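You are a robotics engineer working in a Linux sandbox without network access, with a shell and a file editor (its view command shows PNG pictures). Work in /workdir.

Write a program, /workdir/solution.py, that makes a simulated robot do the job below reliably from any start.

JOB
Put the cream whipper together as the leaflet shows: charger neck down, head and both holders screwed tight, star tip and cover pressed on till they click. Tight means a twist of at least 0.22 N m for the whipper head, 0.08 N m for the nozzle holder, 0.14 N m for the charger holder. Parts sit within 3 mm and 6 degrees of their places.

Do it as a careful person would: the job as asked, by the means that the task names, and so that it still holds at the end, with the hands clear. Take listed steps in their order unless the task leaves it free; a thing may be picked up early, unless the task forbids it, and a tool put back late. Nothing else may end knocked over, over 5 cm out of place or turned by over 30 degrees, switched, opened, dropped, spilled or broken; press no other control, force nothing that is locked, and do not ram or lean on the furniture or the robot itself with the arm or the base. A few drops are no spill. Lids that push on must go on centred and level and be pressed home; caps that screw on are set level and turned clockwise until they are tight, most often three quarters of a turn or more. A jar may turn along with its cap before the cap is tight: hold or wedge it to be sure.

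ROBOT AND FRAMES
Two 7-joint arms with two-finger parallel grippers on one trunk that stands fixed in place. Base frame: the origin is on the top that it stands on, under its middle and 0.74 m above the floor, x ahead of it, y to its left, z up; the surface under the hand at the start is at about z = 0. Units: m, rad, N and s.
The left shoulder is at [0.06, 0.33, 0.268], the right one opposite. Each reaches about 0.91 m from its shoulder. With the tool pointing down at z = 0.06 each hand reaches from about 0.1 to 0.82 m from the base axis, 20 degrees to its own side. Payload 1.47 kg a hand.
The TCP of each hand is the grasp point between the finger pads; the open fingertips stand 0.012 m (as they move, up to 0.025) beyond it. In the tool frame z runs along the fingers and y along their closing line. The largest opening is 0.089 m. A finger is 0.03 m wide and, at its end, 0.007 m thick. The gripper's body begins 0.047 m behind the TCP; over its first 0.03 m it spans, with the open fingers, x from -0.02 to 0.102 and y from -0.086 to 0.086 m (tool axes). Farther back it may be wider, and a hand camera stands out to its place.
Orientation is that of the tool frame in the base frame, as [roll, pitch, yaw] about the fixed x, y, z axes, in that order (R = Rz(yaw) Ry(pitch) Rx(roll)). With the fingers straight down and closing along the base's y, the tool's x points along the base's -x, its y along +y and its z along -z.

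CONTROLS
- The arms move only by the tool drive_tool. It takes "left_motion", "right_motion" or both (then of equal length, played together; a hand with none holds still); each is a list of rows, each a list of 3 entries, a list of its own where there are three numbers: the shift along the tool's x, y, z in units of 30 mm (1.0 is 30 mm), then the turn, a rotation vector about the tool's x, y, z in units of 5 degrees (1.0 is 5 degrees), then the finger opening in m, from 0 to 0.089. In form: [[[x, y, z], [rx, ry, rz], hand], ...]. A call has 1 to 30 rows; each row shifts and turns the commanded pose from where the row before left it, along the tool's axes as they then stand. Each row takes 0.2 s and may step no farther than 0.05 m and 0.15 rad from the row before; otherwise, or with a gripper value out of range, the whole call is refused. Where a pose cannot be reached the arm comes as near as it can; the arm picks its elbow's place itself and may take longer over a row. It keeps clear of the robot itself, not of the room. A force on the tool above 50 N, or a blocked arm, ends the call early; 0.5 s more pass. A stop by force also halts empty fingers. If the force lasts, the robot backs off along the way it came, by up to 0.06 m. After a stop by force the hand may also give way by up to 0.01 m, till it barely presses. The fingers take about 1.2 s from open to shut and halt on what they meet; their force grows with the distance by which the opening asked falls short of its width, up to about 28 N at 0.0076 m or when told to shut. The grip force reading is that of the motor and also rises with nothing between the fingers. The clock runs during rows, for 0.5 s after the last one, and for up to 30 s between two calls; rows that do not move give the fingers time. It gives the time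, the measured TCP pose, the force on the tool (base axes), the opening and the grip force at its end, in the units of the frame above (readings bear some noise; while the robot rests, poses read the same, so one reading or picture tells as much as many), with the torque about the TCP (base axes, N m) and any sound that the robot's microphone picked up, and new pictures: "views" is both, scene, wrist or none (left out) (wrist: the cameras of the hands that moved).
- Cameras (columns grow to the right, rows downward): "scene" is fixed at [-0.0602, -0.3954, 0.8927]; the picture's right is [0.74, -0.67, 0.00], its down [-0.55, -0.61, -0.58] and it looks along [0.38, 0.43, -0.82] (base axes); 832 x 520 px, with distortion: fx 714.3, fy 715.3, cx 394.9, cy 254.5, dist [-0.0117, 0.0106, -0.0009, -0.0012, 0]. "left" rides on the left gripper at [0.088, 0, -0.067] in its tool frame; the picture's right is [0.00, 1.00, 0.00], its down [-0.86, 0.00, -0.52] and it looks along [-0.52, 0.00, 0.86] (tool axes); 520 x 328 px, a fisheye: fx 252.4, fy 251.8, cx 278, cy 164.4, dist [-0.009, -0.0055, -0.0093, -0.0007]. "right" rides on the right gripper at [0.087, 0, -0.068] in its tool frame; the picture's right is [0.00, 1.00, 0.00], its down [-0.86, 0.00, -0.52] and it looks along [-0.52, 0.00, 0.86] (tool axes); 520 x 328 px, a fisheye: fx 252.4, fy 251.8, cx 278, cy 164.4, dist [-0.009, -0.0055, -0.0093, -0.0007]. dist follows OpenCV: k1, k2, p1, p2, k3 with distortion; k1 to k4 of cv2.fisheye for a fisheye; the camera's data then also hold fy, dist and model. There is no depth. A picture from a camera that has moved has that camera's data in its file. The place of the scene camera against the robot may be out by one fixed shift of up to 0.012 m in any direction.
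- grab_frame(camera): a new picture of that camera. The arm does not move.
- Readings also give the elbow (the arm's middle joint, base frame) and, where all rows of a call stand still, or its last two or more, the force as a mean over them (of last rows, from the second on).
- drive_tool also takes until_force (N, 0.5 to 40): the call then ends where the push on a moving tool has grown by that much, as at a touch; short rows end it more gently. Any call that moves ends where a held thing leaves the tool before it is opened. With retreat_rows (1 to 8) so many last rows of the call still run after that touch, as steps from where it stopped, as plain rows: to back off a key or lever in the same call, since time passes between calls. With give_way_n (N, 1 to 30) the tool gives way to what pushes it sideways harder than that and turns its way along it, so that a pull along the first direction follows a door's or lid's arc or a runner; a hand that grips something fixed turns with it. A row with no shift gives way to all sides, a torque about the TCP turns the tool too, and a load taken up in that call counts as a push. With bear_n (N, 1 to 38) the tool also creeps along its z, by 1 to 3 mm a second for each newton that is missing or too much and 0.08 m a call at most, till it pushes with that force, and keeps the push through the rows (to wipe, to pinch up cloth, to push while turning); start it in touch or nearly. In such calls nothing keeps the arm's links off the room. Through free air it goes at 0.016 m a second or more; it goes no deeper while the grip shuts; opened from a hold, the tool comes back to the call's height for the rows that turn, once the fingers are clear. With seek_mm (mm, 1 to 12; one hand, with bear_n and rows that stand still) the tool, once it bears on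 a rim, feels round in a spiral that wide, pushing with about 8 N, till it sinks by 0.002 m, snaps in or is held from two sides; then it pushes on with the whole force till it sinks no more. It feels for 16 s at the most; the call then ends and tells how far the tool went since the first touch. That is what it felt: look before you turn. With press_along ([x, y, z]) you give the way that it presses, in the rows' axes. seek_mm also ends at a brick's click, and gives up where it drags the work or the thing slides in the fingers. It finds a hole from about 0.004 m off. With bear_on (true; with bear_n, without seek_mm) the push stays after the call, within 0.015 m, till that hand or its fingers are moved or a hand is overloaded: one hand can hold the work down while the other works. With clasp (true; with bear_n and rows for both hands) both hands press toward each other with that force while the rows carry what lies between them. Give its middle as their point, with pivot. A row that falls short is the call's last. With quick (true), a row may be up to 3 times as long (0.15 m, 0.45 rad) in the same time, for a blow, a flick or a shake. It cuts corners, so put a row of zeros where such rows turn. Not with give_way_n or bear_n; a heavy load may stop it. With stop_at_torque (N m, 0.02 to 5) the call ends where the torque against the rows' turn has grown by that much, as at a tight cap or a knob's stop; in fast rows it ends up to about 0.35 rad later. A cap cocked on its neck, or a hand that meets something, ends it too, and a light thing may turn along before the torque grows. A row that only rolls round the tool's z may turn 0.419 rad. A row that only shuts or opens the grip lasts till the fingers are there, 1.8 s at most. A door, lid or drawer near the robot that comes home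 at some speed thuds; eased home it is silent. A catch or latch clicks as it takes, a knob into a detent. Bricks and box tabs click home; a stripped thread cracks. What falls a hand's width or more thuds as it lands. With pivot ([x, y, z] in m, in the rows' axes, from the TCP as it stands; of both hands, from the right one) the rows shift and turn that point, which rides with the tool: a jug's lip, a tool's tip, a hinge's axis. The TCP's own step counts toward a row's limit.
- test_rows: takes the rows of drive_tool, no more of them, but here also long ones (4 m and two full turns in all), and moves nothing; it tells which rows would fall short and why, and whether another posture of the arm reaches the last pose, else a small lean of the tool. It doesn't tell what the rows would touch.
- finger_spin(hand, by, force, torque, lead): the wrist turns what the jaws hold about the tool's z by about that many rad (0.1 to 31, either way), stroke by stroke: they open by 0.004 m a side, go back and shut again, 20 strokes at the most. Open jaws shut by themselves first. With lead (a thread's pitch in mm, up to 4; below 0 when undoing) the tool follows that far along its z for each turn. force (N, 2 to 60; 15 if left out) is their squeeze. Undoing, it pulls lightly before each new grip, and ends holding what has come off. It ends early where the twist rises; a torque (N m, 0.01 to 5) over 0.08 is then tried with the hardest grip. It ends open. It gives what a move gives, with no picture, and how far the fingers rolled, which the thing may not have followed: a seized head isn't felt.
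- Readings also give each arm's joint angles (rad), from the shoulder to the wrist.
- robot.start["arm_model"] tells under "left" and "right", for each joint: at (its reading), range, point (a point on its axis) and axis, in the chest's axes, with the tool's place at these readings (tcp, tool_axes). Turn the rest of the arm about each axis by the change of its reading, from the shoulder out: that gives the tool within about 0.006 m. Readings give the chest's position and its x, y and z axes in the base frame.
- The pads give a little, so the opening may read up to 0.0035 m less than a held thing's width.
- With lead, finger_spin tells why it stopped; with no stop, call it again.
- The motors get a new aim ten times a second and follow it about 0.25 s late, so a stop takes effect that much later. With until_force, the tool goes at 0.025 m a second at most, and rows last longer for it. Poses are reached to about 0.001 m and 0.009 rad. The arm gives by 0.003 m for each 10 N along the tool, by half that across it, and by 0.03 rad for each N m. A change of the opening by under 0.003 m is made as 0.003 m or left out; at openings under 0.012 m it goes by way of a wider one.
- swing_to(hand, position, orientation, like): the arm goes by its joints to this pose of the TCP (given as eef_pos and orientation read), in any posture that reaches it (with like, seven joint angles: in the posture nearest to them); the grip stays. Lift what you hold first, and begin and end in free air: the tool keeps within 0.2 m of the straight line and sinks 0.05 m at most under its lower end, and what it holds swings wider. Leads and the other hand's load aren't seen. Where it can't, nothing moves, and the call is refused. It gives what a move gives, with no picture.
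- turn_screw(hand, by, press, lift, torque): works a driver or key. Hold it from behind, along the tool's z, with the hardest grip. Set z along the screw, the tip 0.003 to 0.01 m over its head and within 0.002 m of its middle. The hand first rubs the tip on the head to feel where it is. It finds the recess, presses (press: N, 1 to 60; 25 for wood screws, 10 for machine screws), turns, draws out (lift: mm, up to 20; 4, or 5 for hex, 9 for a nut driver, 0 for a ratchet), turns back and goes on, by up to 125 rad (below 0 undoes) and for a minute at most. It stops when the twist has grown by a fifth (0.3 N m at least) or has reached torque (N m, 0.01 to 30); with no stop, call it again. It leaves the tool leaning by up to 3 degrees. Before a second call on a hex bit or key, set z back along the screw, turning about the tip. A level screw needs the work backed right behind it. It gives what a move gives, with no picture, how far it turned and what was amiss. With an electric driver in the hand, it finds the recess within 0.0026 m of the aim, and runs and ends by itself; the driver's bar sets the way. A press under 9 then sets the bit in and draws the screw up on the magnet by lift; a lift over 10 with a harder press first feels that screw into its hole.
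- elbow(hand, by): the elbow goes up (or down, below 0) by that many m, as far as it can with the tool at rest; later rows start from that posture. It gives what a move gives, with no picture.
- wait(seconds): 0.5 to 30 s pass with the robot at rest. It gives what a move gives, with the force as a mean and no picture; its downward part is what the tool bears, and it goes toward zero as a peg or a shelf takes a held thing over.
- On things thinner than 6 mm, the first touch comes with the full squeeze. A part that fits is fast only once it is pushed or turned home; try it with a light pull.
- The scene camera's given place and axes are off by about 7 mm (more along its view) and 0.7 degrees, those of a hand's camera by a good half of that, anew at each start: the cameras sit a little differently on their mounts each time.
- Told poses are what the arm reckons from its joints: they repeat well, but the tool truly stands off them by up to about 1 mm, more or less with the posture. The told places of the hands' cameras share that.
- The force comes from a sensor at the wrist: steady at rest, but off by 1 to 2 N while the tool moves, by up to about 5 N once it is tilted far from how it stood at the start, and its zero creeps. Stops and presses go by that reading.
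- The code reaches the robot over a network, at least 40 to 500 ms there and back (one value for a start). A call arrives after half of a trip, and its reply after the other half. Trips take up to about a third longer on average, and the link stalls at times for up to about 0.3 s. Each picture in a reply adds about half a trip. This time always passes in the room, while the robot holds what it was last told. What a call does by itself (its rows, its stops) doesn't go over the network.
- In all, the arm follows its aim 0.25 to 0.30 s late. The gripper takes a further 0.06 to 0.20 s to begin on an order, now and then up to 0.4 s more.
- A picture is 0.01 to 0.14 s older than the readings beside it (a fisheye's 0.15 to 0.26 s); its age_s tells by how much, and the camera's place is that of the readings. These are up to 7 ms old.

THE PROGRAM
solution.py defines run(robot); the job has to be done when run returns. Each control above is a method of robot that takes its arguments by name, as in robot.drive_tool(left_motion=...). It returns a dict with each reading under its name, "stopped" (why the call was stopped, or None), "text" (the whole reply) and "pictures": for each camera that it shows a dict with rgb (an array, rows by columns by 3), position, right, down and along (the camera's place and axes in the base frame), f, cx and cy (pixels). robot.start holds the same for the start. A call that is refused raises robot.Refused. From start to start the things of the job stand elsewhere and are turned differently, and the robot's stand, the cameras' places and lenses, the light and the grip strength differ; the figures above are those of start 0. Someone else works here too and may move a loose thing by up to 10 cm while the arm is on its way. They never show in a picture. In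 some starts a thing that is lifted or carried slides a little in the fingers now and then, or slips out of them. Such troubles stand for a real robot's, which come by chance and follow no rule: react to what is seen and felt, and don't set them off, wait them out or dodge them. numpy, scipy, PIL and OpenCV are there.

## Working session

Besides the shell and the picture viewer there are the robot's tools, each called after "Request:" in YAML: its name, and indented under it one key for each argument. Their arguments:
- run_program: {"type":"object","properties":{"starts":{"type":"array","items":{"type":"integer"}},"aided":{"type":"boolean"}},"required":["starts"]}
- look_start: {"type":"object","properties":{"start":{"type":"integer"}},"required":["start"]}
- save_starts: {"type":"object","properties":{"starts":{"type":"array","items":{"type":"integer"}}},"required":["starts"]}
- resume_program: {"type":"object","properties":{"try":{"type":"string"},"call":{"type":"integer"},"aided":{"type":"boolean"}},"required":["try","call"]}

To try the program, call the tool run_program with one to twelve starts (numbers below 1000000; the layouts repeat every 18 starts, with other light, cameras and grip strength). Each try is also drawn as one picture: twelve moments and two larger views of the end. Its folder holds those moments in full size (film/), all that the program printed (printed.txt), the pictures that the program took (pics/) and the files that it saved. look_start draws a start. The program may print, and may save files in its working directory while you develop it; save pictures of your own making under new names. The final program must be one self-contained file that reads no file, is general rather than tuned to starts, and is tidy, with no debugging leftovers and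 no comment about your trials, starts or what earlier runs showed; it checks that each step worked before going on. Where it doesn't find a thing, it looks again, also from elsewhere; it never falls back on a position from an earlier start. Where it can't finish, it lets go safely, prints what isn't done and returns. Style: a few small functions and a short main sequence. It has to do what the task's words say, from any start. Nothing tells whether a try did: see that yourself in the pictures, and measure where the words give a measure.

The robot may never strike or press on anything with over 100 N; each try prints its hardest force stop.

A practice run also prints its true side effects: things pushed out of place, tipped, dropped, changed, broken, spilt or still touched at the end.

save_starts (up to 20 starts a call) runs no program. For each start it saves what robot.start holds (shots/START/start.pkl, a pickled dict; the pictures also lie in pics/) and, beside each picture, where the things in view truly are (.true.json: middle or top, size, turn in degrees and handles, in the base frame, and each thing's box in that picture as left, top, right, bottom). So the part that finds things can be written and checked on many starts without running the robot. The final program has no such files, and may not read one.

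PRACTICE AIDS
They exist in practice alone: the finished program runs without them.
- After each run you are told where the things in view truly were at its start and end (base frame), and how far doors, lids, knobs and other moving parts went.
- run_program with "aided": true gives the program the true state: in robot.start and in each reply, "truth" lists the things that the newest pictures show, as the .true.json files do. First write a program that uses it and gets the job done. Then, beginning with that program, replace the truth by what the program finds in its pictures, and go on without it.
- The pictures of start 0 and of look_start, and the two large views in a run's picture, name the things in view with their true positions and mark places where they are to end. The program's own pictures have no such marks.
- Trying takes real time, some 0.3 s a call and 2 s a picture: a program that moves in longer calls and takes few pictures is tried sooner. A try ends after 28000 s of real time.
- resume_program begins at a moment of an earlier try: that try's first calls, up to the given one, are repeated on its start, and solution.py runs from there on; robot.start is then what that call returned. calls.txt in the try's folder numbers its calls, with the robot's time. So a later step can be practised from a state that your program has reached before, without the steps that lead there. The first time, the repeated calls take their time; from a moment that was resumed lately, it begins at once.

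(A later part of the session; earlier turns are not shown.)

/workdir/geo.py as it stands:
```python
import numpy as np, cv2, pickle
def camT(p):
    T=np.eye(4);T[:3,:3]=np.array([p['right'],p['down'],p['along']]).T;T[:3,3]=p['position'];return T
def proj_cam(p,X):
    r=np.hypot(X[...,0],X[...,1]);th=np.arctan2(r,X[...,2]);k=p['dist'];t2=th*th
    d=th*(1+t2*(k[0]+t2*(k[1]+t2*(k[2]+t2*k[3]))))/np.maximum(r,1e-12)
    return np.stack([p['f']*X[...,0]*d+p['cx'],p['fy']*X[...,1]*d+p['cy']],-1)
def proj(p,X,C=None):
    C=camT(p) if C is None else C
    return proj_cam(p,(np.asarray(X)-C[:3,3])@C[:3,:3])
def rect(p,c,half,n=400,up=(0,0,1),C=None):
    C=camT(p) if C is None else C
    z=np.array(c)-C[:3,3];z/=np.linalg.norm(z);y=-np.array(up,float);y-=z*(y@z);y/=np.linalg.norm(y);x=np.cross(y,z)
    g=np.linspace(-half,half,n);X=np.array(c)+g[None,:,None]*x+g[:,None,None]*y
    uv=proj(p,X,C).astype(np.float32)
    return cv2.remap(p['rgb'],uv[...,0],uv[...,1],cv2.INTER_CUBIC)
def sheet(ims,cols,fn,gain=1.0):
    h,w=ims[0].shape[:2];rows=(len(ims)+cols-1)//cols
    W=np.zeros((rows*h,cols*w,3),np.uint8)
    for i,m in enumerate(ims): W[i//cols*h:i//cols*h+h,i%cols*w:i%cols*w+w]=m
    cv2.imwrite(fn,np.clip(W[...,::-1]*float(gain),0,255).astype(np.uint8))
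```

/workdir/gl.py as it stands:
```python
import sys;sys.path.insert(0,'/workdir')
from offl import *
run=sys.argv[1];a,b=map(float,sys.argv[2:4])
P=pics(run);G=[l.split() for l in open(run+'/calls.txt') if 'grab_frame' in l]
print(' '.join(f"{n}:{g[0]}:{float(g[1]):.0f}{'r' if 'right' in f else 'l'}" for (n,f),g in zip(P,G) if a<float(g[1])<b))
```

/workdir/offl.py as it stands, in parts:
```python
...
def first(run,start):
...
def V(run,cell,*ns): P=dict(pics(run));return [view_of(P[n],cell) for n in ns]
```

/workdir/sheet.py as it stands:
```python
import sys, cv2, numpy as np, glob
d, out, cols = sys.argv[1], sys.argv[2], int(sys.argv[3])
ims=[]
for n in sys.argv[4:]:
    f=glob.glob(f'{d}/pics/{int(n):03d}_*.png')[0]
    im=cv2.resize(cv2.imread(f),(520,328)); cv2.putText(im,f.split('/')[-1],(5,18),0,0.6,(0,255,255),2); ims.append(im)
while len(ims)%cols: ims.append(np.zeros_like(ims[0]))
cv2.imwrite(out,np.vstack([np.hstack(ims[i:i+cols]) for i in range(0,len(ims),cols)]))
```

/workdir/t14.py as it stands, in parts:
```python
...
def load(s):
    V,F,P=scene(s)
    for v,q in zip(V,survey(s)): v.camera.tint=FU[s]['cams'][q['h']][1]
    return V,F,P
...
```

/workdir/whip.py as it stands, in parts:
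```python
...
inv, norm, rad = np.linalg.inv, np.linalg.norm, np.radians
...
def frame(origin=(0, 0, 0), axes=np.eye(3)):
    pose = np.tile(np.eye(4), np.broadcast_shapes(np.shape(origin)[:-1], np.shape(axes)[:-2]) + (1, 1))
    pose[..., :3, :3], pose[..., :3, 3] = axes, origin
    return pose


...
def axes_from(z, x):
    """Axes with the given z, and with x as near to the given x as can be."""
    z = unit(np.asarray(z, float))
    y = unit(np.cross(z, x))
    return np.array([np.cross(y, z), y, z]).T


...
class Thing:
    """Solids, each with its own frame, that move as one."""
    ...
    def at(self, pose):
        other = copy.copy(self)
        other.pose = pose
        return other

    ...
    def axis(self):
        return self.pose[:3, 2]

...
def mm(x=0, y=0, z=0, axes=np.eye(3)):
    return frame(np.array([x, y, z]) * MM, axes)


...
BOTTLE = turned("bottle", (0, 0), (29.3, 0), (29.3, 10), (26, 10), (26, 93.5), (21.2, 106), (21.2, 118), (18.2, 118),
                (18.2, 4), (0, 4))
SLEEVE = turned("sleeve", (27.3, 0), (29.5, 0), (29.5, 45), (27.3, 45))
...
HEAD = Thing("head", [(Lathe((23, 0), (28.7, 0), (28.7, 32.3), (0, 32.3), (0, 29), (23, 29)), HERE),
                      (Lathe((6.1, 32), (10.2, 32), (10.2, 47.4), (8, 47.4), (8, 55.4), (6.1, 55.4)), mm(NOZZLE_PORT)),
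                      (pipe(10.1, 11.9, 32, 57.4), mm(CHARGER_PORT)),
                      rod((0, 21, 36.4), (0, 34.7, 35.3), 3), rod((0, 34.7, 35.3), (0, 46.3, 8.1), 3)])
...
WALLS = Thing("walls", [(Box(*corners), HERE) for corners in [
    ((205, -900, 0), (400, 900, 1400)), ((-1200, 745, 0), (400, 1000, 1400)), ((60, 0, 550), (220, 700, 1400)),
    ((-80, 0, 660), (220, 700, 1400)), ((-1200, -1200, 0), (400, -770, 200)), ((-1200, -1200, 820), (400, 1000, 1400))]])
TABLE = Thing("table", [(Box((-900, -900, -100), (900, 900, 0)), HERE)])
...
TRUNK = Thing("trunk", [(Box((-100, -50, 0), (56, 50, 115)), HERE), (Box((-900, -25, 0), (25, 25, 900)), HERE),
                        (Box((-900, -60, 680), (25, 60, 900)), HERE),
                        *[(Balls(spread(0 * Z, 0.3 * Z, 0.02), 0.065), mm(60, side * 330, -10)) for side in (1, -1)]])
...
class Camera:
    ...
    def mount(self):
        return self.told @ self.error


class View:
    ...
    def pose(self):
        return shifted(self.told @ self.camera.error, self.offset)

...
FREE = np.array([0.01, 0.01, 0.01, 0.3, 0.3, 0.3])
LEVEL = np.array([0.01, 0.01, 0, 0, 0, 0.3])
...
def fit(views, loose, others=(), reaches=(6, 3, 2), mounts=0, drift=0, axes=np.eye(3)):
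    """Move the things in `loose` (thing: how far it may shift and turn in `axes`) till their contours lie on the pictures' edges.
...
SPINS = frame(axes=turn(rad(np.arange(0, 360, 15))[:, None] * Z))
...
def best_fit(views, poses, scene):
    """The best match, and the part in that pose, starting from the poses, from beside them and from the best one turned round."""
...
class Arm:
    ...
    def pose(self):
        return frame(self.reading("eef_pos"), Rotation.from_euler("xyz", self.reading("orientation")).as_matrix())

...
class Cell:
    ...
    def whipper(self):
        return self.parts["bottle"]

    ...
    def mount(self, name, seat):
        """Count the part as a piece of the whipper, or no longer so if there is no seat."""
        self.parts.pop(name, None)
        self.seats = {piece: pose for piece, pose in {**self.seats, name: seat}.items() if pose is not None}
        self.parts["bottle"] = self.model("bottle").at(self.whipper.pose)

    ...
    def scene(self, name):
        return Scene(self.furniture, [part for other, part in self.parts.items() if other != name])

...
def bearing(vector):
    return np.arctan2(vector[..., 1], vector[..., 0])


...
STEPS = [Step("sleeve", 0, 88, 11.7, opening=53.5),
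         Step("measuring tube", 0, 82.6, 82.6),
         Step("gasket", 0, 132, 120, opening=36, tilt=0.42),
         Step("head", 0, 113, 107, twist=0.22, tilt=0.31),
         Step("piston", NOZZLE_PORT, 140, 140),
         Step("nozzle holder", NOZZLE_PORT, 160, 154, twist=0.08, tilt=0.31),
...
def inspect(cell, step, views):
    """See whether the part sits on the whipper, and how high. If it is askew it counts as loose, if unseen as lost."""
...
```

```bash
cd /workdir; cat src/d_arms.py; cat src/b_shapes.py
```

```text
# ---------------------------------------------------------------- the arms

OPEN = 0.089
DOWN = np.diag([-1.0, 1, -1])
REST = np.array([0.6, -0.2, 0, 2, 0, 1.4, 0])
SEEDS = REST + [[0, 0, 0, 0, 0, 0, -2], [0] * 7, [0, 0, 0, 0, 0, 0, 2], [0, 0, 0.5, 0, 1, 0, 0], [0, 0, -0.5, 0, -1, 0, 0]]
STIFFNESS = np.array([0.7, 1, 1, 0.3, 1, 0.3, 0])
STRIDE = 1 / np.array([0.8, 0.6, 0.8, 0.6, 0.8, 0.8, 2])
LINK_RADIUS, WRIST_RADIUS = 0.05, 0.04
# The middle line of an arm, which swerves aside at its joints: a joint, and steps from it along the seven axes in mm.
SPINE = np.array([(1, 0, 65, 0, 0, 0, 0, 0), (1, 0, 65, 130, 0, 0, 0, 0), (1, 0, 0, 140, 0, 0, 0, 0), (3, 0, 0, 0, 0, 0, 0, 0),
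                  (3, 0, 0, 0, -70, 0, 0, 0), (4, 0, 0, 0, -65, -250, 0, 0), (4, 0, 0, 0, 0, -250, 0, 0), (4, 0, 0, 0, 0, -140, 0, 0),
                  (4, 0, 0, 0, 0, -70, -48, 0), (4, 0, 0, 0, 0, 0, -48, 0), (4, 0, 0, 0, 0, 0, 0, 0), (6, 0, 0, 0, 0, 0, 0, -100),
                  (6, 0, 0, 0, 0, 0, 0, -10)])
PALM = np.vstack([grid(*np.linspace(box.low, box.high, 3).T).reshape(-1, 3) for box, _ in gripper(60).solids[8:12]])
CRUISE = 0.095
WRIST = 2.6


def clearance(points, things, within=0.03):
    """For each set of points, how near it comes to the things."""
    return np.min([thing.gap(points, within).min(-1) for thing in things], 0)


class Arm:
    """One arm with its gripper and camera.

    `load` is what it holds, placed in the tool's frame, and `grasped` is the pose in that frame at which it was taken.
    `chances` is how many tries are left before the load is put down and taken anew. `barred` lists postures that have given trouble.
    """

    def __init__(self, cell, side):
        start = cell.robot.start
        model, chest = start["arm_model"][side], np.array(start["chest position"])
        self.cell, self.side, self.opening = cell, side, OPEN
        self.load, self.grasped, self.chances, self.barred = None, HERE, 0, []
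        self.zero, self.limits = np.array(model["at"]), np.array(model["range"]).T
        self.points, self.axes = model["point"] + chest, unit(np.array(model["axis"]))
        self.tcp = frame(model["tcp"] + chest, Rotation.from_matrix(np.array(model["tool_axes"]).T).as_matrix())
        self.camera, self.outward = Camera(start["pictures"][side], self.pose), np.sign(self.points[0, 1])
        self.home = frame((0.22, self.outward * 0.52, 0.35), turn(self.outward * rad(90) * Z) @ DOWN)
        self.parked = self.body(self.reach(self.home[None], [TRUNK])[0][0])

    def reading(self, name):
        return np.array(self.cell.state[f"{self.side}_{name}"])

    @property
    def pose(self):
        return frame(self.reading("eef_pos"), Rotation.from_euler("xyz", self.reading("orientation")).as_matrix())

    @property
    def posture(self):
        return self.reading("joint angles")

    @property
    def hand(self):
        return gripper(round(self.reading("opening") / MM)).at(self.pose)

    def roll(self, posture):
        """How far the wrist is turned clockwise, as seen from the arm."""
        return -self.outward * posture[..., 6]

    def body(self, posture):
        return Thing("arm", [(Balls(self.links(posture[None])[0], LINK_RADIUS), HERE)])

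    def chain(self, postures):
        """The tool's poses, and the joints' places and axes."""
        poses, points, axes = np.tile(HERE, (len(postures), 1, 1)), [], []
        for angles, point, axis in zip((postures - self.zero).T, self.points, self.axes):
            points.append(place(poses, point[None])[:, 0])
            axes.append(poses[:, :3, :3] @ axis)
            poses = poses @ frame(point) @ frame(axes=turn(angles[:, None] * axis)) @ frame(-point)
        return poses @ self.tcp, np.stack(points, 1), np.stack(axes, 1)

    def links(self, postures):
        """Centres of spheres that fill the arm, from the shoulder to the wrist."""
        _, joints, axes = self.chain(postures)
        bends = joints[:, SPINE[:, 0]] - self.outward * MM * SPINE[:, 1:] @ axes
        return ndimage.zoom(np.eye(len(SPINE)), (37 / len(SPINE), 1), order=1) @ bends

    def leeway(self, postures, things):
        """For each posture, how far the arm keeps from the things, and its wrist and hand from the upper arm and the trunk."""
        links, hand = self.links(postures), place(self.chain(postures)[0], PALM)
        own = [norm(links[:, :end:2, None] - points[:, None], axis=-1).min((1, 2), initial=1) - LINK_RADIUS - size
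               for end, points, size in [(9, links[:, 24:], 0.03), (15, hand, 0.013)]]
        return np.min([*own, clearance(links[:, 8:27], things, 0.1) - LINK_RADIUS,
                       clearance(links[:, 27:], things, 0.1) - WRIST_RADIUS, clearance(hand, [TRUNK], 0.05)], 0)

    def solve(self, goals, postures, rest=REST, ease=25):
        """Postures that reach the goals, found from the given ones and eased toward rest, and whether they do."""
        for step in range(ease + 12):
            tools, points, axes = self.chain(postures)
            error = np.c_[goals[..., :3, 3] - tools[:, :3, 3],
                          0.3 * Rotation.from_matrix(goals[..., :3, :3] @ tools[:, :3, :3].swapaxes(1, 2)).as_rotvec()]
            rates = np.concatenate([np.cross(axes, tools[:, None, :3, 3] - points), 0.3 * axes], 2)
            pull = (rest - postures) * STIFFNESS * 0.2 * (step < ease)
            left = error - np.einsum("nj,njk->nk", pull, rates)
            move = pull + (rates @ np.linalg.solve(rates.swapaxes(1, 2) @ rates + 1e-4 * np.eye(6), left[..., None]))[..., 0]
            move /= np.maximum(1, np.abs(move).max(1, keepdims=True) / 0.4)
            postures = np.clip(postures + move, self.limits[0] + 0.12, self.limits[1] - 0.12)
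        return postures, norm(error, axis=1) < 0.3 * MM

    def from_barred(self, postures):
        return np.min([norm((postures - barred)[:, :6], axis=1) for barred in [*self.barred, np.inf]], 0)

    def strain(self, postures, reached, things):
        """How hard the postures are for the arm; infinitely so if they fall short or bring the links near to something."""
        near_limit = np.maximum(0.45 - np.minimum(postures - self.limits[0], self.limits[1] - postures), 0).sum(1)
        strain = norm((postures - REST) * STIFFNESS, axis=1) + 3 * near_limit + 5 * np.exp(-1.5 * self.from_barred(postures) ** 2)
        return np.where(reached & (self.leeway(postures, things) > 0.015), strain, np.inf)

    def reach(self, goals, things, onward=None):
        """For each goal the easiest posture, from which the tool can also go straight on to the onward pose, and its strain."""
        def tried(rows, starts, rest):
            postures, reached = self.solve(goals[rows // len(SEEDS)], starts, rest)
            strain = self.strain(postures, reached, things)
            if onward is not None:
                strain = np.maximum(strain, self.strain(*self.solve(onward[rows // len(SEEDS)], postures, ease=0), things))
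            return postures, reached, strain

        postures, reached, strain = tried(np.arange(len(goals) * len(SEEDS)), np.tile(SEEDS, (len(goals), 1)), REST)
        easy = postures.copy()
        for swivel in (1.6, -1.6):
            if len(rows := np.flatnonzero(reached & np.isinf(strain).reshape(-1, len(SEEDS)).all(1).repeat(len(SEEDS)))):
                postures[rows], _, strain[rows] = tried(rows, easy[rows], easy[rows] + [0, 0, swivel, 0, 0, 0, 0])
        best = strain.reshape(-1, len(SEEDS)).argmin(1) + np.arange(0, len(strain), len(SEEDS))
        return postures[best], strain[best]

    def descent(self, tools, lift, opening):
        """The strain of coming down by `lift` to these tool poses while the other arm is parked."""
        above, hand = shifted(tools, lift * Z), gripper(round(opening)).surface[::2]
        room = np.min([clearance(place(poses, hand), [self.other.parked]) for poses in (above, tools)], 0)
        return np.where(room > 0.025, self.reach(above, [*self.cell.room, *self.cell.things, self.other.parked], tools)[1], np.inf)

    @property
    def other(self):
        return next(arm for arm in self.cell.arms if arm is not self)

    @property
    def carried(self):
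        return [self.load.at(self.pose @ self.load.pose)] if self.load else []

    @property
    def holding(self):
        return self.reading("opening") > self.opening + 2 * MM

    def obstacles(self):
        return [*self.cell.room, *self.cell.things, self.other.hand, self.other.body(self.other.posture), *self.other.carried]

    def outline(self):
        """Points on the hand and its load, in the tool's frame."""
        hand = gripper(round(self.reading("opening") / MM)).surface[::3]
        return np.vstack([hand, place(self.load.pose, self.load.surface[::3])]) if self.load else hand

    def call(self, control, **arguments):
        try:
            self.cell.state = getattr(self.cell.robot, control)(**arguments)
        except self.cell.robot.Refused as refusal:
            raise Refusal(f"the {self.side} arm refused: {refusal}")
        self.cell.clicked |= any(line.startswith("heard") and "snap" in line for line in self.cell.state["text"].splitlines())
        return self.cell.state["stopped"]

    def drive(self, rows, **options):
        """Play rows of (shift, turn) in the tool's axes; returns why they were stopped, if they were."""
        rows = [[list(shift / 0.03), list(rotation / rad(5)), float(self.opening)] for shift, rotation in rows]
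        return self.call("drive_tool", **{f"{self.side}_motion": rows}, **options)

    def line(self, goal, step=0.03, **options):
        """Move the tool straight to the goal; returns why it was stopped, if it was."""
        way = inv(self.pose) @ goal
        rotation = Rotation.from_matrix(way[:3, :3]).as_rotvec()
        count = int(max(min(norm(way[:3, 3]) / step, 29), norm(rotation) / 0.12)) + 1
        return self.drive([(way[:3, 3] @ turn(rotation * k / count) / count, rotation / count) for k in range(count)], **options)

    def grip(self, opening):
        opening = min(max(opening, 0), OPEN)
        if opening != self.opening:
            self.opening = opening
            self.drive([(0 * Z, 0 * Z)] * 2)

    def route(self, goal, effort):
        """Postures that lead to the goal posture through free air; none if there is no way."""
        ends, outline, things = np.array([self.posture, goal]), self.outline(), self.obstacles()

        def room(postures):
            """For each posture: the hand's height, its distance from things, that of the links, and that from barred postures."""
            points = place(self.chain(postures)[0], outline)
            return np.c_[points[..., 2].min(1), clearance(points, things), self.leeway(postures, things), self.from_barred(postures)]

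        def clear(postures):
            leaving = at_ends[0] - MM + 0.03 * norm(postures - ends[0], axis=1, keepdims=True)
            return (room(postures) >= np.minimum(least, leaving)).all(1)

        at_ends = room(ends)
        least = np.clip(at_ends.min(0) * [0.85, 0.7, 0.7, 0.7], 0, [CRUISE - 0.012, 0.02, 0.025, 0.3])
        free = functools.cache(lambda a, b: clear(spread(stops[a], stops[b], 0.04)).all())
        eased = [shifted(tool, up * Z - back * tool[:3, 2]) for up in (0, 0.04, 0.12) for back in (0, 0.05, 0.12)
                 for tool in self.chain(ends)[0]]
        hubs = [[swivel, -0.3, 0, 2.1, 0, 1.2, end[6]] for swivel in (-0.8, -0.2, 0.4, 1) for end in ends]
        stops, more = ends, np.vstack([self.solve(np.array(eased[2:]), np.tile(ends, (8, 1)), ease=0)[0], hubs])
        for _ in range(effort):
            stops = np.vstack([stops, more[clear(more)]])
            lengths = norm(stops[:, None] - stops, axis=2) + 0.1
            while (onward := csgraph.dijkstra(lengths, indices=1, return_predecessors=True)[1])[0] >= 0:
                way = [0]
                while way[-1] != 1 and free(way[-1], onward[way[-1]]):
                    way.append(onward[way[-1]])
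                if way[-1] == 1:
                    return stops[way]
                lengths[way[-1], onward[way[-1]]] = lengths[onward[way[-1]], way[-1]] = np.inf
            more = np.clip(RNG.normal(RNG.choice(stops, 30), 0.35), self.limits[0] + 0.15, self.limits[1] - 0.15)
        return []

    def swing(self, postures):
        """Travel through the postures, in stages so short that the arm keeps to the checked way. Returns whether it did."""
        for a, b in itertools.pairwise(postures):
            count = int(np.abs((b - a) * STRIDE).max()) + 1
            for stage in a + (b - a) * np.arange(1, count + 1)[:, None] / count:
                tool = self.chain(stage[None])[0][0]
                try:
                    stopped = self.call("swing_to", hand=self.side, position=list(tool[:3, 3]), orientation=angles_of(tool),
                                        like=list(stage))
                except Refusal:
                    self.barred.append(stage)
                    return False
                if stopped:
                    self.barred += [stage] * ("blocked" in stopped)
                    raise Trouble(stopped)
        return True

    def go(self, goals, costs=0, within=0.015, onward=None):
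        """Travel to the cheapest of the goals that is clear and in easy reach, as is its onward pose, and return its number."""
        costs, options = np.zeros(len(goals)) + costs, []
        order = np.argsort(costs)[:np.isfinite(costs).sum()]
        for batch in np.array_split(order, len(order) // 60 + 1):
            if len(options) > 5 and options[5][0] < costs[batch[0]] + 0.5:
                break
            batch = batch[clearance(place(goals[batch], self.outline()), self.obstacles()) > within]
            postures, strain = self.reach(goals[batch], self.obstacles(), onward if onward is None else onward[batch])
            totals = costs[batch] + 0.3 * strain + 0.1 * strain ** 2 + 0.05 * norm(postures - self.posture, axis=1)
            found, options = sorted([*options, *zip(totals, batch, postures)]), []
            for option in found:
                if np.isfinite(option[0]) and all(norm((option[2] - other[2]) * STRIDE) > 0.8 for other in options):
                    options.append(option)
        for effort in (1, 4):
            for _, number, posture in options[:6]:
                if len(way := self.route(posture, effort)) and self.swing(way):
                    return number
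        self.barred += [posture for _, _, posture in options[:6]]
        raise Trouble(f"the {self.side} arm finds no free way")

    def raised(self, tool):
        """The tool pose moved up till the hand and its load are above all that lies about."""
        points = place(tool, self.outline())
        lifts = (max(CRUISE - points[:, 2].min(), 0) + np.arange(0, 0.13, 0.01))[:, None] * Z
        return shifted(tool, lifts[clearance(points + lifts[:, None], [TABLE, *self.cell.parts.values()], 0.015).argmax()])

    def rise(self):
        """Lift the hand clear of what lies about, unless the other hand is above it."""
        for _ in range(3):
            goal = self.raised(self.pose)
            way = place(self.pose, self.outline()) + spread(0 * Z, (goal - self.pose)[:3, 3], 0.01)[:, None]
            if norm(goal - self.pose) < 5 * MM or clearance(way, [self.other.hand]).min() < 4 * MM or not self.line(goal):
                return

    def park(self, first=True):
        """Go out of the way; after the other arm, if that one bars the way."""
        if norm(self.home - self.pose) > 0.05:
            self.rise()
            try:
                self.go(self.home[None])
            except Trouble:
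                if not first:
                    raise
                self.other.park(first=False)
                self.park(first=False)

    def look(self, offset=0):
        self.call("wait", seconds=0.5)
        picture = self.cell.robot.grab_frame(camera=self.side)["pictures"][self.side]
        return View(picture, self.camera, self.hand, self.other.hand, offset)

    def viewpoints(self, target, *options):
        """Tool poses that show the target, for all choices of (bearing, angle of height, distance, roll, aim)."""
        choices = grid(*options).reshape(-1, 5)
        bearing, height, distance, roll, aim = choices.T[..., None]
        axes = turn(bearing * Z) @ turn(-height * Y) @ np.array([-Y, Z, -X]).T @ turn(roll * Z) @ turn(-aim * X)
        back = heading(bearing[:, 0]) * np.cos(height) + Z * np.sin(height)
        return frame(target + distance * back, axes) @ inv(self.camera.mount), choices


# ---------------------------------------------------------------- the things of the job, in mm

HERE = np.eye(4)


def mm(x=0, y=0, z=0, axes=np.eye(3)):
    return frame(np.array([x, y, z]) * MM, axes)


def rod(a, b, radius):
    a, b = np.array(a, float), np.array(b, float)
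    length = norm(b - a)
    return Lathe((0, 0), (radius, 0), (radius, length), (0, length)), mm(*a, axes_from(b - a, X))


def pipe(inner, outer, low, high):
    return Lathe((inner, low), (outer, low), (outer, high), (inner, high))


def turned(name, *outline):
    return Thing(name, [(Lathe(*outline), HERE)])


NOZZLE_PORT, CHARGER_PORT = -17.6, 14.3
BOTTLE = turned("bottle", (0, 0), (29.3, 0), (29.3, 10), (26, 10), (26, 93.5), (21.2, 106), (21.2, 118), (18.2, 118),
                (18.2, 4), (0, 4))
SLEEVE = turned("sleeve", (27.3, 0), (29.5, 0), (29.5, 45), (27.3, 45))
TUBE = turned("measuring tube", (12.3, 0), (15, 0), (17, 4), (17, 35.4), (21.2, 35.4), (21.2, 37.4), (14.6, 37.4),
              (14.6, 49.4), (12.3, 49.4))
GASKET = turned("gasket", (16.3, 0), (21.4, 0), (21.4, 5), (16.3, 5))
HEAD = Thing("head", [(Lathe((23, 0), (28.7, 0), (28.7, 32.3), (0, 32.3), (0, 29), (23, 29)), HERE),
                      (Lathe((6.1, 32), (10.2, 32), (10.2, 47.4), (8, 47.4), (8, 55.4), (6.1, 55.4)), mm(NOZZLE_PORT)),
                      (pipe(10.1, 11.9, 32, 57.4), mm(CHARGER_PORT)),
                      rod((0, 21, 36.4), (0, 34.7, 35.3), 3), rod((0, 34.7, 35.3), (0, 46.3, 8.1), 3)])
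PISTON = turned("piston", (0, 0), (4.5, 0), (4.5, 7.4), (4.2, 7.4), (4.2, 9.2), (4.5, 9.2), (4.5, 26.4), (4.2, 26.4), (4.2, 28.2),
                (4.8, 28.2), (4.8, 38), (0, 38))
NOZZLE_HOLDER = turned("nozzle holder", (9.5, 0), (11.2, 0), (11.2, 30), (5.6, 30), (5.6, 38), (0, 38), (0, 26), (9.5, 26))
CHARGER = turned("charger", (0, 0), (3.6, 0), (3.6, 8), (8.8, 17.7), (8.8, 58.8), (7.7, 61.6), (4.1, 64.6), (0, 65))
CHARGER_HOLDER = turned("charger holder", (13.4, 0), (14.9, 0), (14.9, 66.2), (11.4, 70), (0, 70), (0, 66), (13.4, 64))
TIP = turned("star tip", (7, 0), (9.6, 0), (9.6, 12), (7.4, 12), (7, 23.7), (3.8, 36), (2.8, 36), (5.5, 23.7), (5.5, 12), (7, 12))
COVER = turned("cover", (9.2, 0), (10.2, 0), (10.2, 29), (0, 29), (0, 27.5), (9.2, 27.5))
SQUAT = ("sleeve", "measuring tube", "gasket", "head")
PARTS = {part.name: part for part in (BOTTLE, SLEEVE, TUBE, GASKET, HEAD, PISTON, NOZZLE_HOLDER, CHARGER, CHARGER_HOLDER, TIP, COVER)}

BOARD = (Box((-135, -100, 0), (135, 100, 9)), HERE)
LEFT_BOARD = Thing("left board", [BOARD, (Lathe((0, 9), (18.3, 9), (18.3, 19), (15, 19), (15, 23.5), (0, 23.5)), mm(55, 50))])
RIGHT_BOARD = Thing("right board", [BOARD, (pipe(10.3, 15.8, 9, 37.5), mm(0, 55)), (pipe(6.8, 11.2, 9, 24.5), mm(-78, 55))])
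LEAFLET = Thing("leaflet", [(Box((0, -210, -4), (300, 210, 0)), mm(0, 0, 5.5, turn(-rad(60) * Y)))])
# The walls, the shelves, the next table and a height to stay under, as seen from the leaflet's foot.
WALLS = Thing("walls", [(Box(*corners), HERE) for corners in [
    ((205, -900, 0), (400, 900, 1400)), ((-1200, 745, 0), (400, 1000, 1400)), ((60, 0, 550), (220, 700, 1400)),
    ((-80, 0, 660), (220, 700, 1400)), ((-1200, -1200, 0), (400, -770, 200)), ((-1200, -1200, 820), (400, 1000, 1400))]])
TABLE = Thing("table", [(Box((-900, -900, -100), (900, 900, 0)), HERE)])
UNSEEN = Thing("what may stand there", [(Box((100, -700, 0), (700, 700, 150)), HERE), (Box((530, -700, 0), (700, 700, 280)), HERE)])
TRUNK = Thing("trunk", [(Box((-100, -50, 0), (56, 50, 115)), HERE), (Box((-900, -25, 0), (25, 25, 900)), HERE),
                        (Box((-900, -60, 680), (25, 60, 900)), HERE),
                        *[(Balls(spread(0 * Z, 0.3 * Z, 0.02), 0.065), mm(60, side * 330, -10)) for side in (1, -1)]])


def fingertip(opening):
    """How far the fingertips stand beyond the TCP, in m."""
    return np.sqrt(0.055 ** 2 - (opening / 2 - 0.009) ** 2) - 0.030


@functools.cache
def gripper(opening):
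    half, tip = opening / 2, fingertip(opening * MM) / MM
    finger = [(Slab((-15, half, tip - 40), (15, half + 7, tip)), HERE),
              (Box((-12, half + 7, tip - 40), (12, half + 13, tip - 10)), HERE),
              (Box((-8, -9, 0), (8, 6, 47)), mm(0, half + 9, tip - 41, axes_from([0, 1, -1.05], X))),
              (Box((-13, -7, 0), (13, 7, 55)), mm(0, half + 8, tip - 41, axes_from([0, 12 - half, -tip - 30], X)))]
    body = [Box((-28, -53, -100), (28, 53, -45)), Box((-36, -50, -150), (36, 50, -100)),
            Box((-58, -18, -120), (-28, 18, -78)), Box((70, -14, -100), (108, 14, -68)), Box((36, -6, -125), (70, 6, -85))]
    mirror = frame(axes=turn(np.pi * Z))
    return Thing("hand", finger + [(box, mirror @ at) for box, at in finger] + [(box, HERE) for box in body])
```

```bash
cd /workdir; cat > t55.py <<'E'
import sys;sys.path.insert(0,'/workdir')
from offl import *
import time
run='runs/092_start3019';c=first(run,3019)
front=c.furniture[2].pose;c.room=[TABLE,TRUNK,WALLS.at(frame(front[:3,3]*[1,1,0],axes_from(Z,front[:3,0])))]
for s in STEPS[:3]: c.mount(s.name,mm(s.x,0,s.seat))
c.parts.pop('head')
vs=V(run,c,366,369,373)
sc=c.scene('bottle')
s,p=best_fit(vs,[c.whipper],sc);print('no head',round(s,2),p.pose[:3,3]*1e3)
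for n in [(343,345),(348,350),(355,357)]:
    v=V(run,c,*n);w=c.whipper.at(c.whipper.pose)
    print(n,[round(fit([u],{w.at(w.pose):LEVEL},c.furniture,reaches=(8,4,2))[0],2) for u in v])
for nm,th in [('sleeve',Thing('s',[(SLEEVE.solids[0][0],mm(0,0,11.7))])),('bottle',BOTTLE)]:
    t=th.at(c.whipper.pose);print(nm,fit(vs,{t:LEVEL},c.furniture,reaches=(8,4,2)),t.pose[:3,3]*1e3)
c.parts['bottle']=p
inspect(c,STEPS[3],vs);print(c.seats.get('head'),c.parts.get('head'))
import copy
best=[]
for spin in SPINS:
    w=p.at(p.pose@spin);h=HEAD.at(w.pose@mm(0,0,113))
    sc_=fit(vs,{h:FREE*[0.2,0.2,0.3,0.15,0.15,0.3]},[w],reaches=(5,3,2))[0];best.append((round(sc_,2),(inv(p.pose)@h.pose)[:3,3]*1e3,np.degrees(norm(h.axis[:2])),np.degrees(bearing(h.pose[:3,0]))))
for b in sorted(best,key=lambda b:-b[0])[:4]: print(b)
E
python t55.py; python sheet.py runs/092_start3019 v/a.png 3 348 350 355 357 366 373
```

```text
no head 0.24 [259.5 -41.1   1.4]
(343, 345) [np.float64(0.46), np.float64(0.43)]
(348, 350) [np.float64(0.4), np.float64(0.41)]
(355, 357) [np.float64(0.07), np.float64(0.14)]
sleeve [np.float64(0.13107445251904037)] [263.5 -48.2   0. ]
bottle [np.float64(0.1370892859942713)] [263.3 -46.9   0. ]
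None None
(np.float64(0.39), array([ -0.8,  -0.6, 112.7]), np.float64(0.7308040983945402), np.float64(-178.863518070116))
(np.float64(0.39), array([ -0.8,  -0.6, 112.7]), np.float64(0.7585332069316718), np.float64(-178.86335790446418))
(np.float64(0.35), array([ -0.6,  -0.7, 112.7]), np.float64(0.3967515874087921), np.float64(172.77272813545133))
(np.float64(0.29), array([ -0.7,  -0.5, 112.8]), np.float64(0.9003718583565603), np.float64(161.8138131598153))
```

View /workdir/v/a.png

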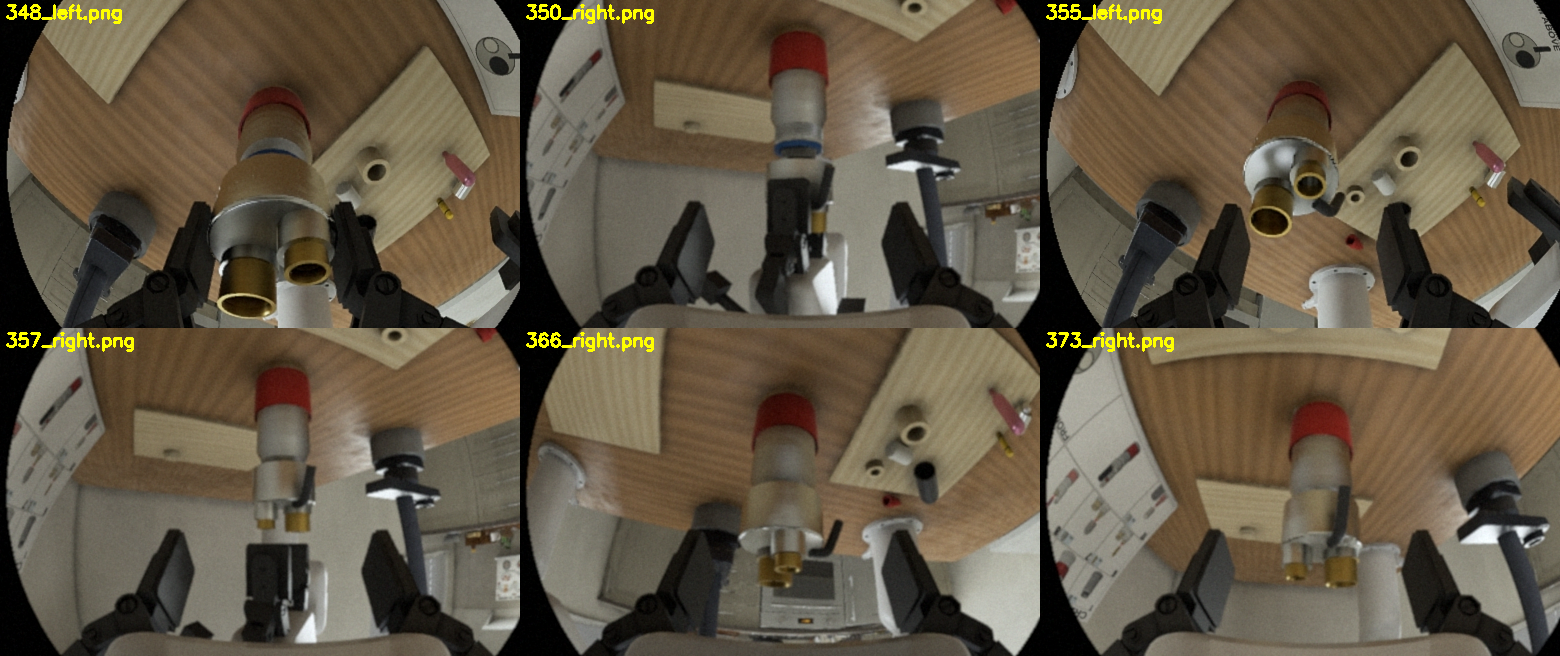

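```bash
cd /workdir; ls runs/092_start3019; python gl.py runs/092_start3019 480 580 | head -c 1500; echo; grep -n "" runs/092_start3019/calls.txt | sed -n '318,340p' | cut -c1-260
```

```text
calls.txt
film
film.png
first.pkl
pics
printed.txt
solution.py
366:328:494r 369:331:498r 373:335:503r 381:342:526l 384:345:530l 387:348:533l 390:351:538l 393:354:541l 397:357:545l 400:360:548l 407:367:560r 410:370:564r 413:373:566r 416:376:569r 419:379:573r 424:383:577r 427:386:580r

318:318 476.2 s grab_frame
319:319 477.3 s wait
320:320 477.4 s grab_frame
321:321 480.9 s swing_to
322:322 483.9 s swing_to
323:323 486.4 s swing_to
324:324 488.9 s swing_to
325:325 491.2 s swing_to
326:326 493.3 s swing_to
327:327 494.4 s wait
328:328 494.4 s grab_frame
329:329 496.6 s swing_to
330:330 497.7 s wait
331:331 497.8 s grab_frame
332:332 500.1 s swing_to
333:333 502.3 s swing_to
334:334 503.3 s wait
335:335 503.4 s grab_frame
336:336 517.0 s swing_to
337:337 519.9 s swing_to
338:338 521.4 s drive_tool
339:339 523.6 s swing_to
340:340 524.9 s swing_to
```

```bash
cd /workdir; sed -n '300,321p' runs/092_start3019/calls.txt; python - <<'E'
import json,numpy as np
for f in ['343_left','348_left','355_left','345_right','350_right','357_right']:
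    j=json.load(open(f'runs/092_start3019/pics/{f}.json'));print(f,np.round(np.array(j['position'])*1e3,1),np.round(j['along'],3))
E
cat stub.py; cat devrun.py | head -80; cat lg.sh
```

```text
300 448.8 s drive_tool
301 449.8 s swing_to
302 452.5 s swing_to
303 456.5 s swing_to
304 459.1 s swing_to
305 460.1 s wait
306 460.2 s grab_frame
307 461.3 s wait
308 461.3 s grab_frame
309 463.7 s drive_tool
310 464.7 s wait
311 464.8 s grab_frame
312 465.9 s wait
313 465.9 s grab_frame
314 472.1 s drive_tool
315 473.3 s drive_tool
316 475.1 s drive_tool
317 476.1 s wait
318 476.2 s grab_frame
319 477.3 s wait
320 477.4 s grab_frame
321 480.9 s swing_to
343_left [329.9  11.3 258.8] [-0.364 -0.367 -0.856]
348_left [327.1   9.9 243.7] [-0.363 -0.372 -0.854]
355_left [326.5   8.8 268.7] [-0.363 -0.372 -0.854]
345_right [ 369.2 -234.   178.5] [-0.464  0.86  -0.209]
350_right [ 369.2 -234.   178.5] [-0.464  0.86  -0.209]
357_right [ 369.2 -233.9  178.5] [-0.465  0.86  -0.209]
import sys; sys.path.insert(0,'/workdir')
import devrun
def run(robot): devrun.run(robot)
# development wrapper around whip.py: log, overlays, checkpoints
import os
for k in('OMP_NUM_THREADS','OPENBLAS_NUM_THREADS','MKL_NUM_THREADS'): os.environ[k]='1'
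import resource,sys,time,pickle,traceback,warnings
sys.path.insert(0,'/workdir')
import numpy as np,cv2
cv2.setNumThreads(1)
import whip as W
from whip import *
from dev import overlay,TN
import geo
np.set_printoptions(precision=1,suppress=True,linewidth=200)
NT={v.name:k for k,v in TN.items()}
S=dict(n=0,cell=None,pic=0,truth={},verbose=False,t=0)
def P(*a): print(*a,flush=True)
def caller(skip=('call','drive','line','grip','swing','go','rise','park','descend')):
    return next((f.name for f in traceback.extract_stack()[::-1] if 'whip.py' in f.filename and f.name not in skip and f.name[0]!='<'),'?')
class Rec:
    def __init__(s,robot): s.r=robot;s.start=robot.start;s.Refused=robot.Refused;s.full=open('calls_full.txt','w',buffering=1)
    def __getattr__(s,name):
        f=getattr(s.r,name)
        def call(**k):
            S['n']+=1
            if time.time()-S['w0']>S.get('cap',1e9): P('CAP');raise SystemExit
            try: r=f(**k)
            except s.Refused as e: P(f"  #{S['n']} {name} REFUSED {e} like{np.round(k.get('like',0),2).tolist()} from{np.round(S['cell'].state[k.get('hand','left')+'_joint angles'],2).tolist()}");raise
            S['t']=r.get('time',S['t'])
            for t in (r.get('truth') or []): S['truth'][t['name']]=t
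            if name=='grab_frame': return r
            h=k.get('hand') or ('left' if 'left_motion' in k else 'right')
            opt={a:(np.round(b,2).tolist() if np.ndim(b) else b) for a,b in k.items() if 'motion' not in a and a not in('hand','like','position','orientation')}
            known=('stops so far','time','left_','right_','chest','joint','left joints allow','right joints allow','truth','head pan')
            extra=' / '.join(l for l in r['text'].split('\n') if l.strip() and not l.startswith(known))
            line=f"  #{S['n']} {r['time']:.0f}s w{time.time()-S['w0']:.0f} {caller()} {name[:5]} {h[0]} {opt or ''} p{np.array(r[h+'_eef_pos'])*1e3} F{np.round(r[h+'_ft_force'],1)} Mz{r[h+'_ft_torque'][2]:.3f} o{r[h+'_opening']*1e3:.1f} g{r[h+'_gripper_force']:.0f} j7 {r[h+'_joint angles'][6]:.2f} {extra[:300]}"
            s.full.write(line+'\n')
            if extra and not('torque' in extra and caller()=='wind_on') and not(caller()=='dab' and 'force on the tool' in extra): P(line)
            return r
        return call
def err(part):
    t=S['truth'].get(NT.get('bottle' if part.name=='whipper' else part.name))
    if not t: return ''
    c=place(part.pose,(PARTS['bottle'] if part.name=='whipper' else part).middle[None])[0]
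    return f" err{(c-t['centre'])*1e3} tilt{np.degrees(np.arccos(part.axis[2].clip(-1,1))):.0f}/{t['tilt']}"
def sheet(tag,views,things,half=0.05,others=()):
    S['pic']+=1
    try:
        c=things[0].centre;ims=[overlay(v,things,c,half,300,others) for v in views[:4]]
        geo.sheet(ims,len(ims),f"o{S['n']:04d}_{tag.replace(' ','_')}.jpg")
    except Exception as e: P('sheet failed',e)
def wrap(name,after=None,before=None,owner=W):
    o=getattr(owner,name)
    def f(*a,**k):
        if before: before(*a,**k)
        t=time.process_time();r=o(*a,**k)
        if after: after(r,time.process_time()-t,*a,**k)
        return r
    setattr(owner,name,f)
def a_note(r,dt,cell,name,score,part,least=SEEN):
    if part is None: return P(f'   note {name} none')
    if caller(('note',))=='review' and name!=S.get('reviewing') and score>least and 'err' in err(part) and norm(place(part.pose,part.middle[None])[0]-S['truth'][NT[name]]['centre'])<0.003: return
    P(f"   note {name} {score:.2f}{'' if score>least else ' REJ'} at{part.centre*1e3}{err(part)}")
wrap('note',a_note)
def a_review(r,dt,cell,views,name):
    P(f"  #{S['n']} review {name} cpu{dt:.0f}")
    if name in cell.parts: sheet('rev_'+name,views,[cell.parts[name]],max(0.04,cell.parts[name].size*1.2),cell.things)
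wrap('review',a_review,lambda cell,views,name:S.update(reviewing=name))
wrap('survey',lambda r,dt,*a,**k:P(f"  #{S['n']} survey cpu{dt:.0f}"))
ofit=W.fit
def fit_(views,loose,*a,**k):
    who=sys._getframe(1).f_code.co_name
    if who not in('sight','find_in_hand','inspect'): return ofit(views,loose,*a,**k)
    b=[t.pose for t in loose];r=ofit(views,loose,*a,**k);th=list(loose)
    if who=='inspect' and len(th)==1: return r
    if who=='sight' and r[0]>0.35 and norm(th[0].pose[:3,3]-b[0][:3,3])<0.002: return r
    txt=' | '.join(f"{t.name} {m:.2f} d{(t.pose[:3,3]-p[:3,3])*1e3}{err(t)}" for t,m,p in zip(th,r,b))
    if len(th)==2: rel=inv(th[1].pose)@th[0].pose;txt+=f" rel{rel[:3,3]*1e3} tilt{np.degrees(np.arccos(th[0].axis[2].clip(-1,1))):.1f}"
    P(f"  #{S['n']} {who} {txt}")
    sheet(who+'_'+th[0].name,views,th,max(0.04,th[0].size*1.2),S['cell'].furniture)
    return r
W.fit=fit_
#!/bin/bash
# lg.sh RUN START [width] [pattern to start from]
grep -v 'head pan, tilt: [^/]*$' /workdir/runs/$1_start$2/log.txt | sed -n "/${4:-.}/,\$p" | sed 's/stopped in row \([0-9]*\) ([a-z ]*): \(.\{0,24\}\)[^/]*/STOP\1 \2/; s/\[ */[/g; s/  */ /g' | cut -c1-${3:-170}
```

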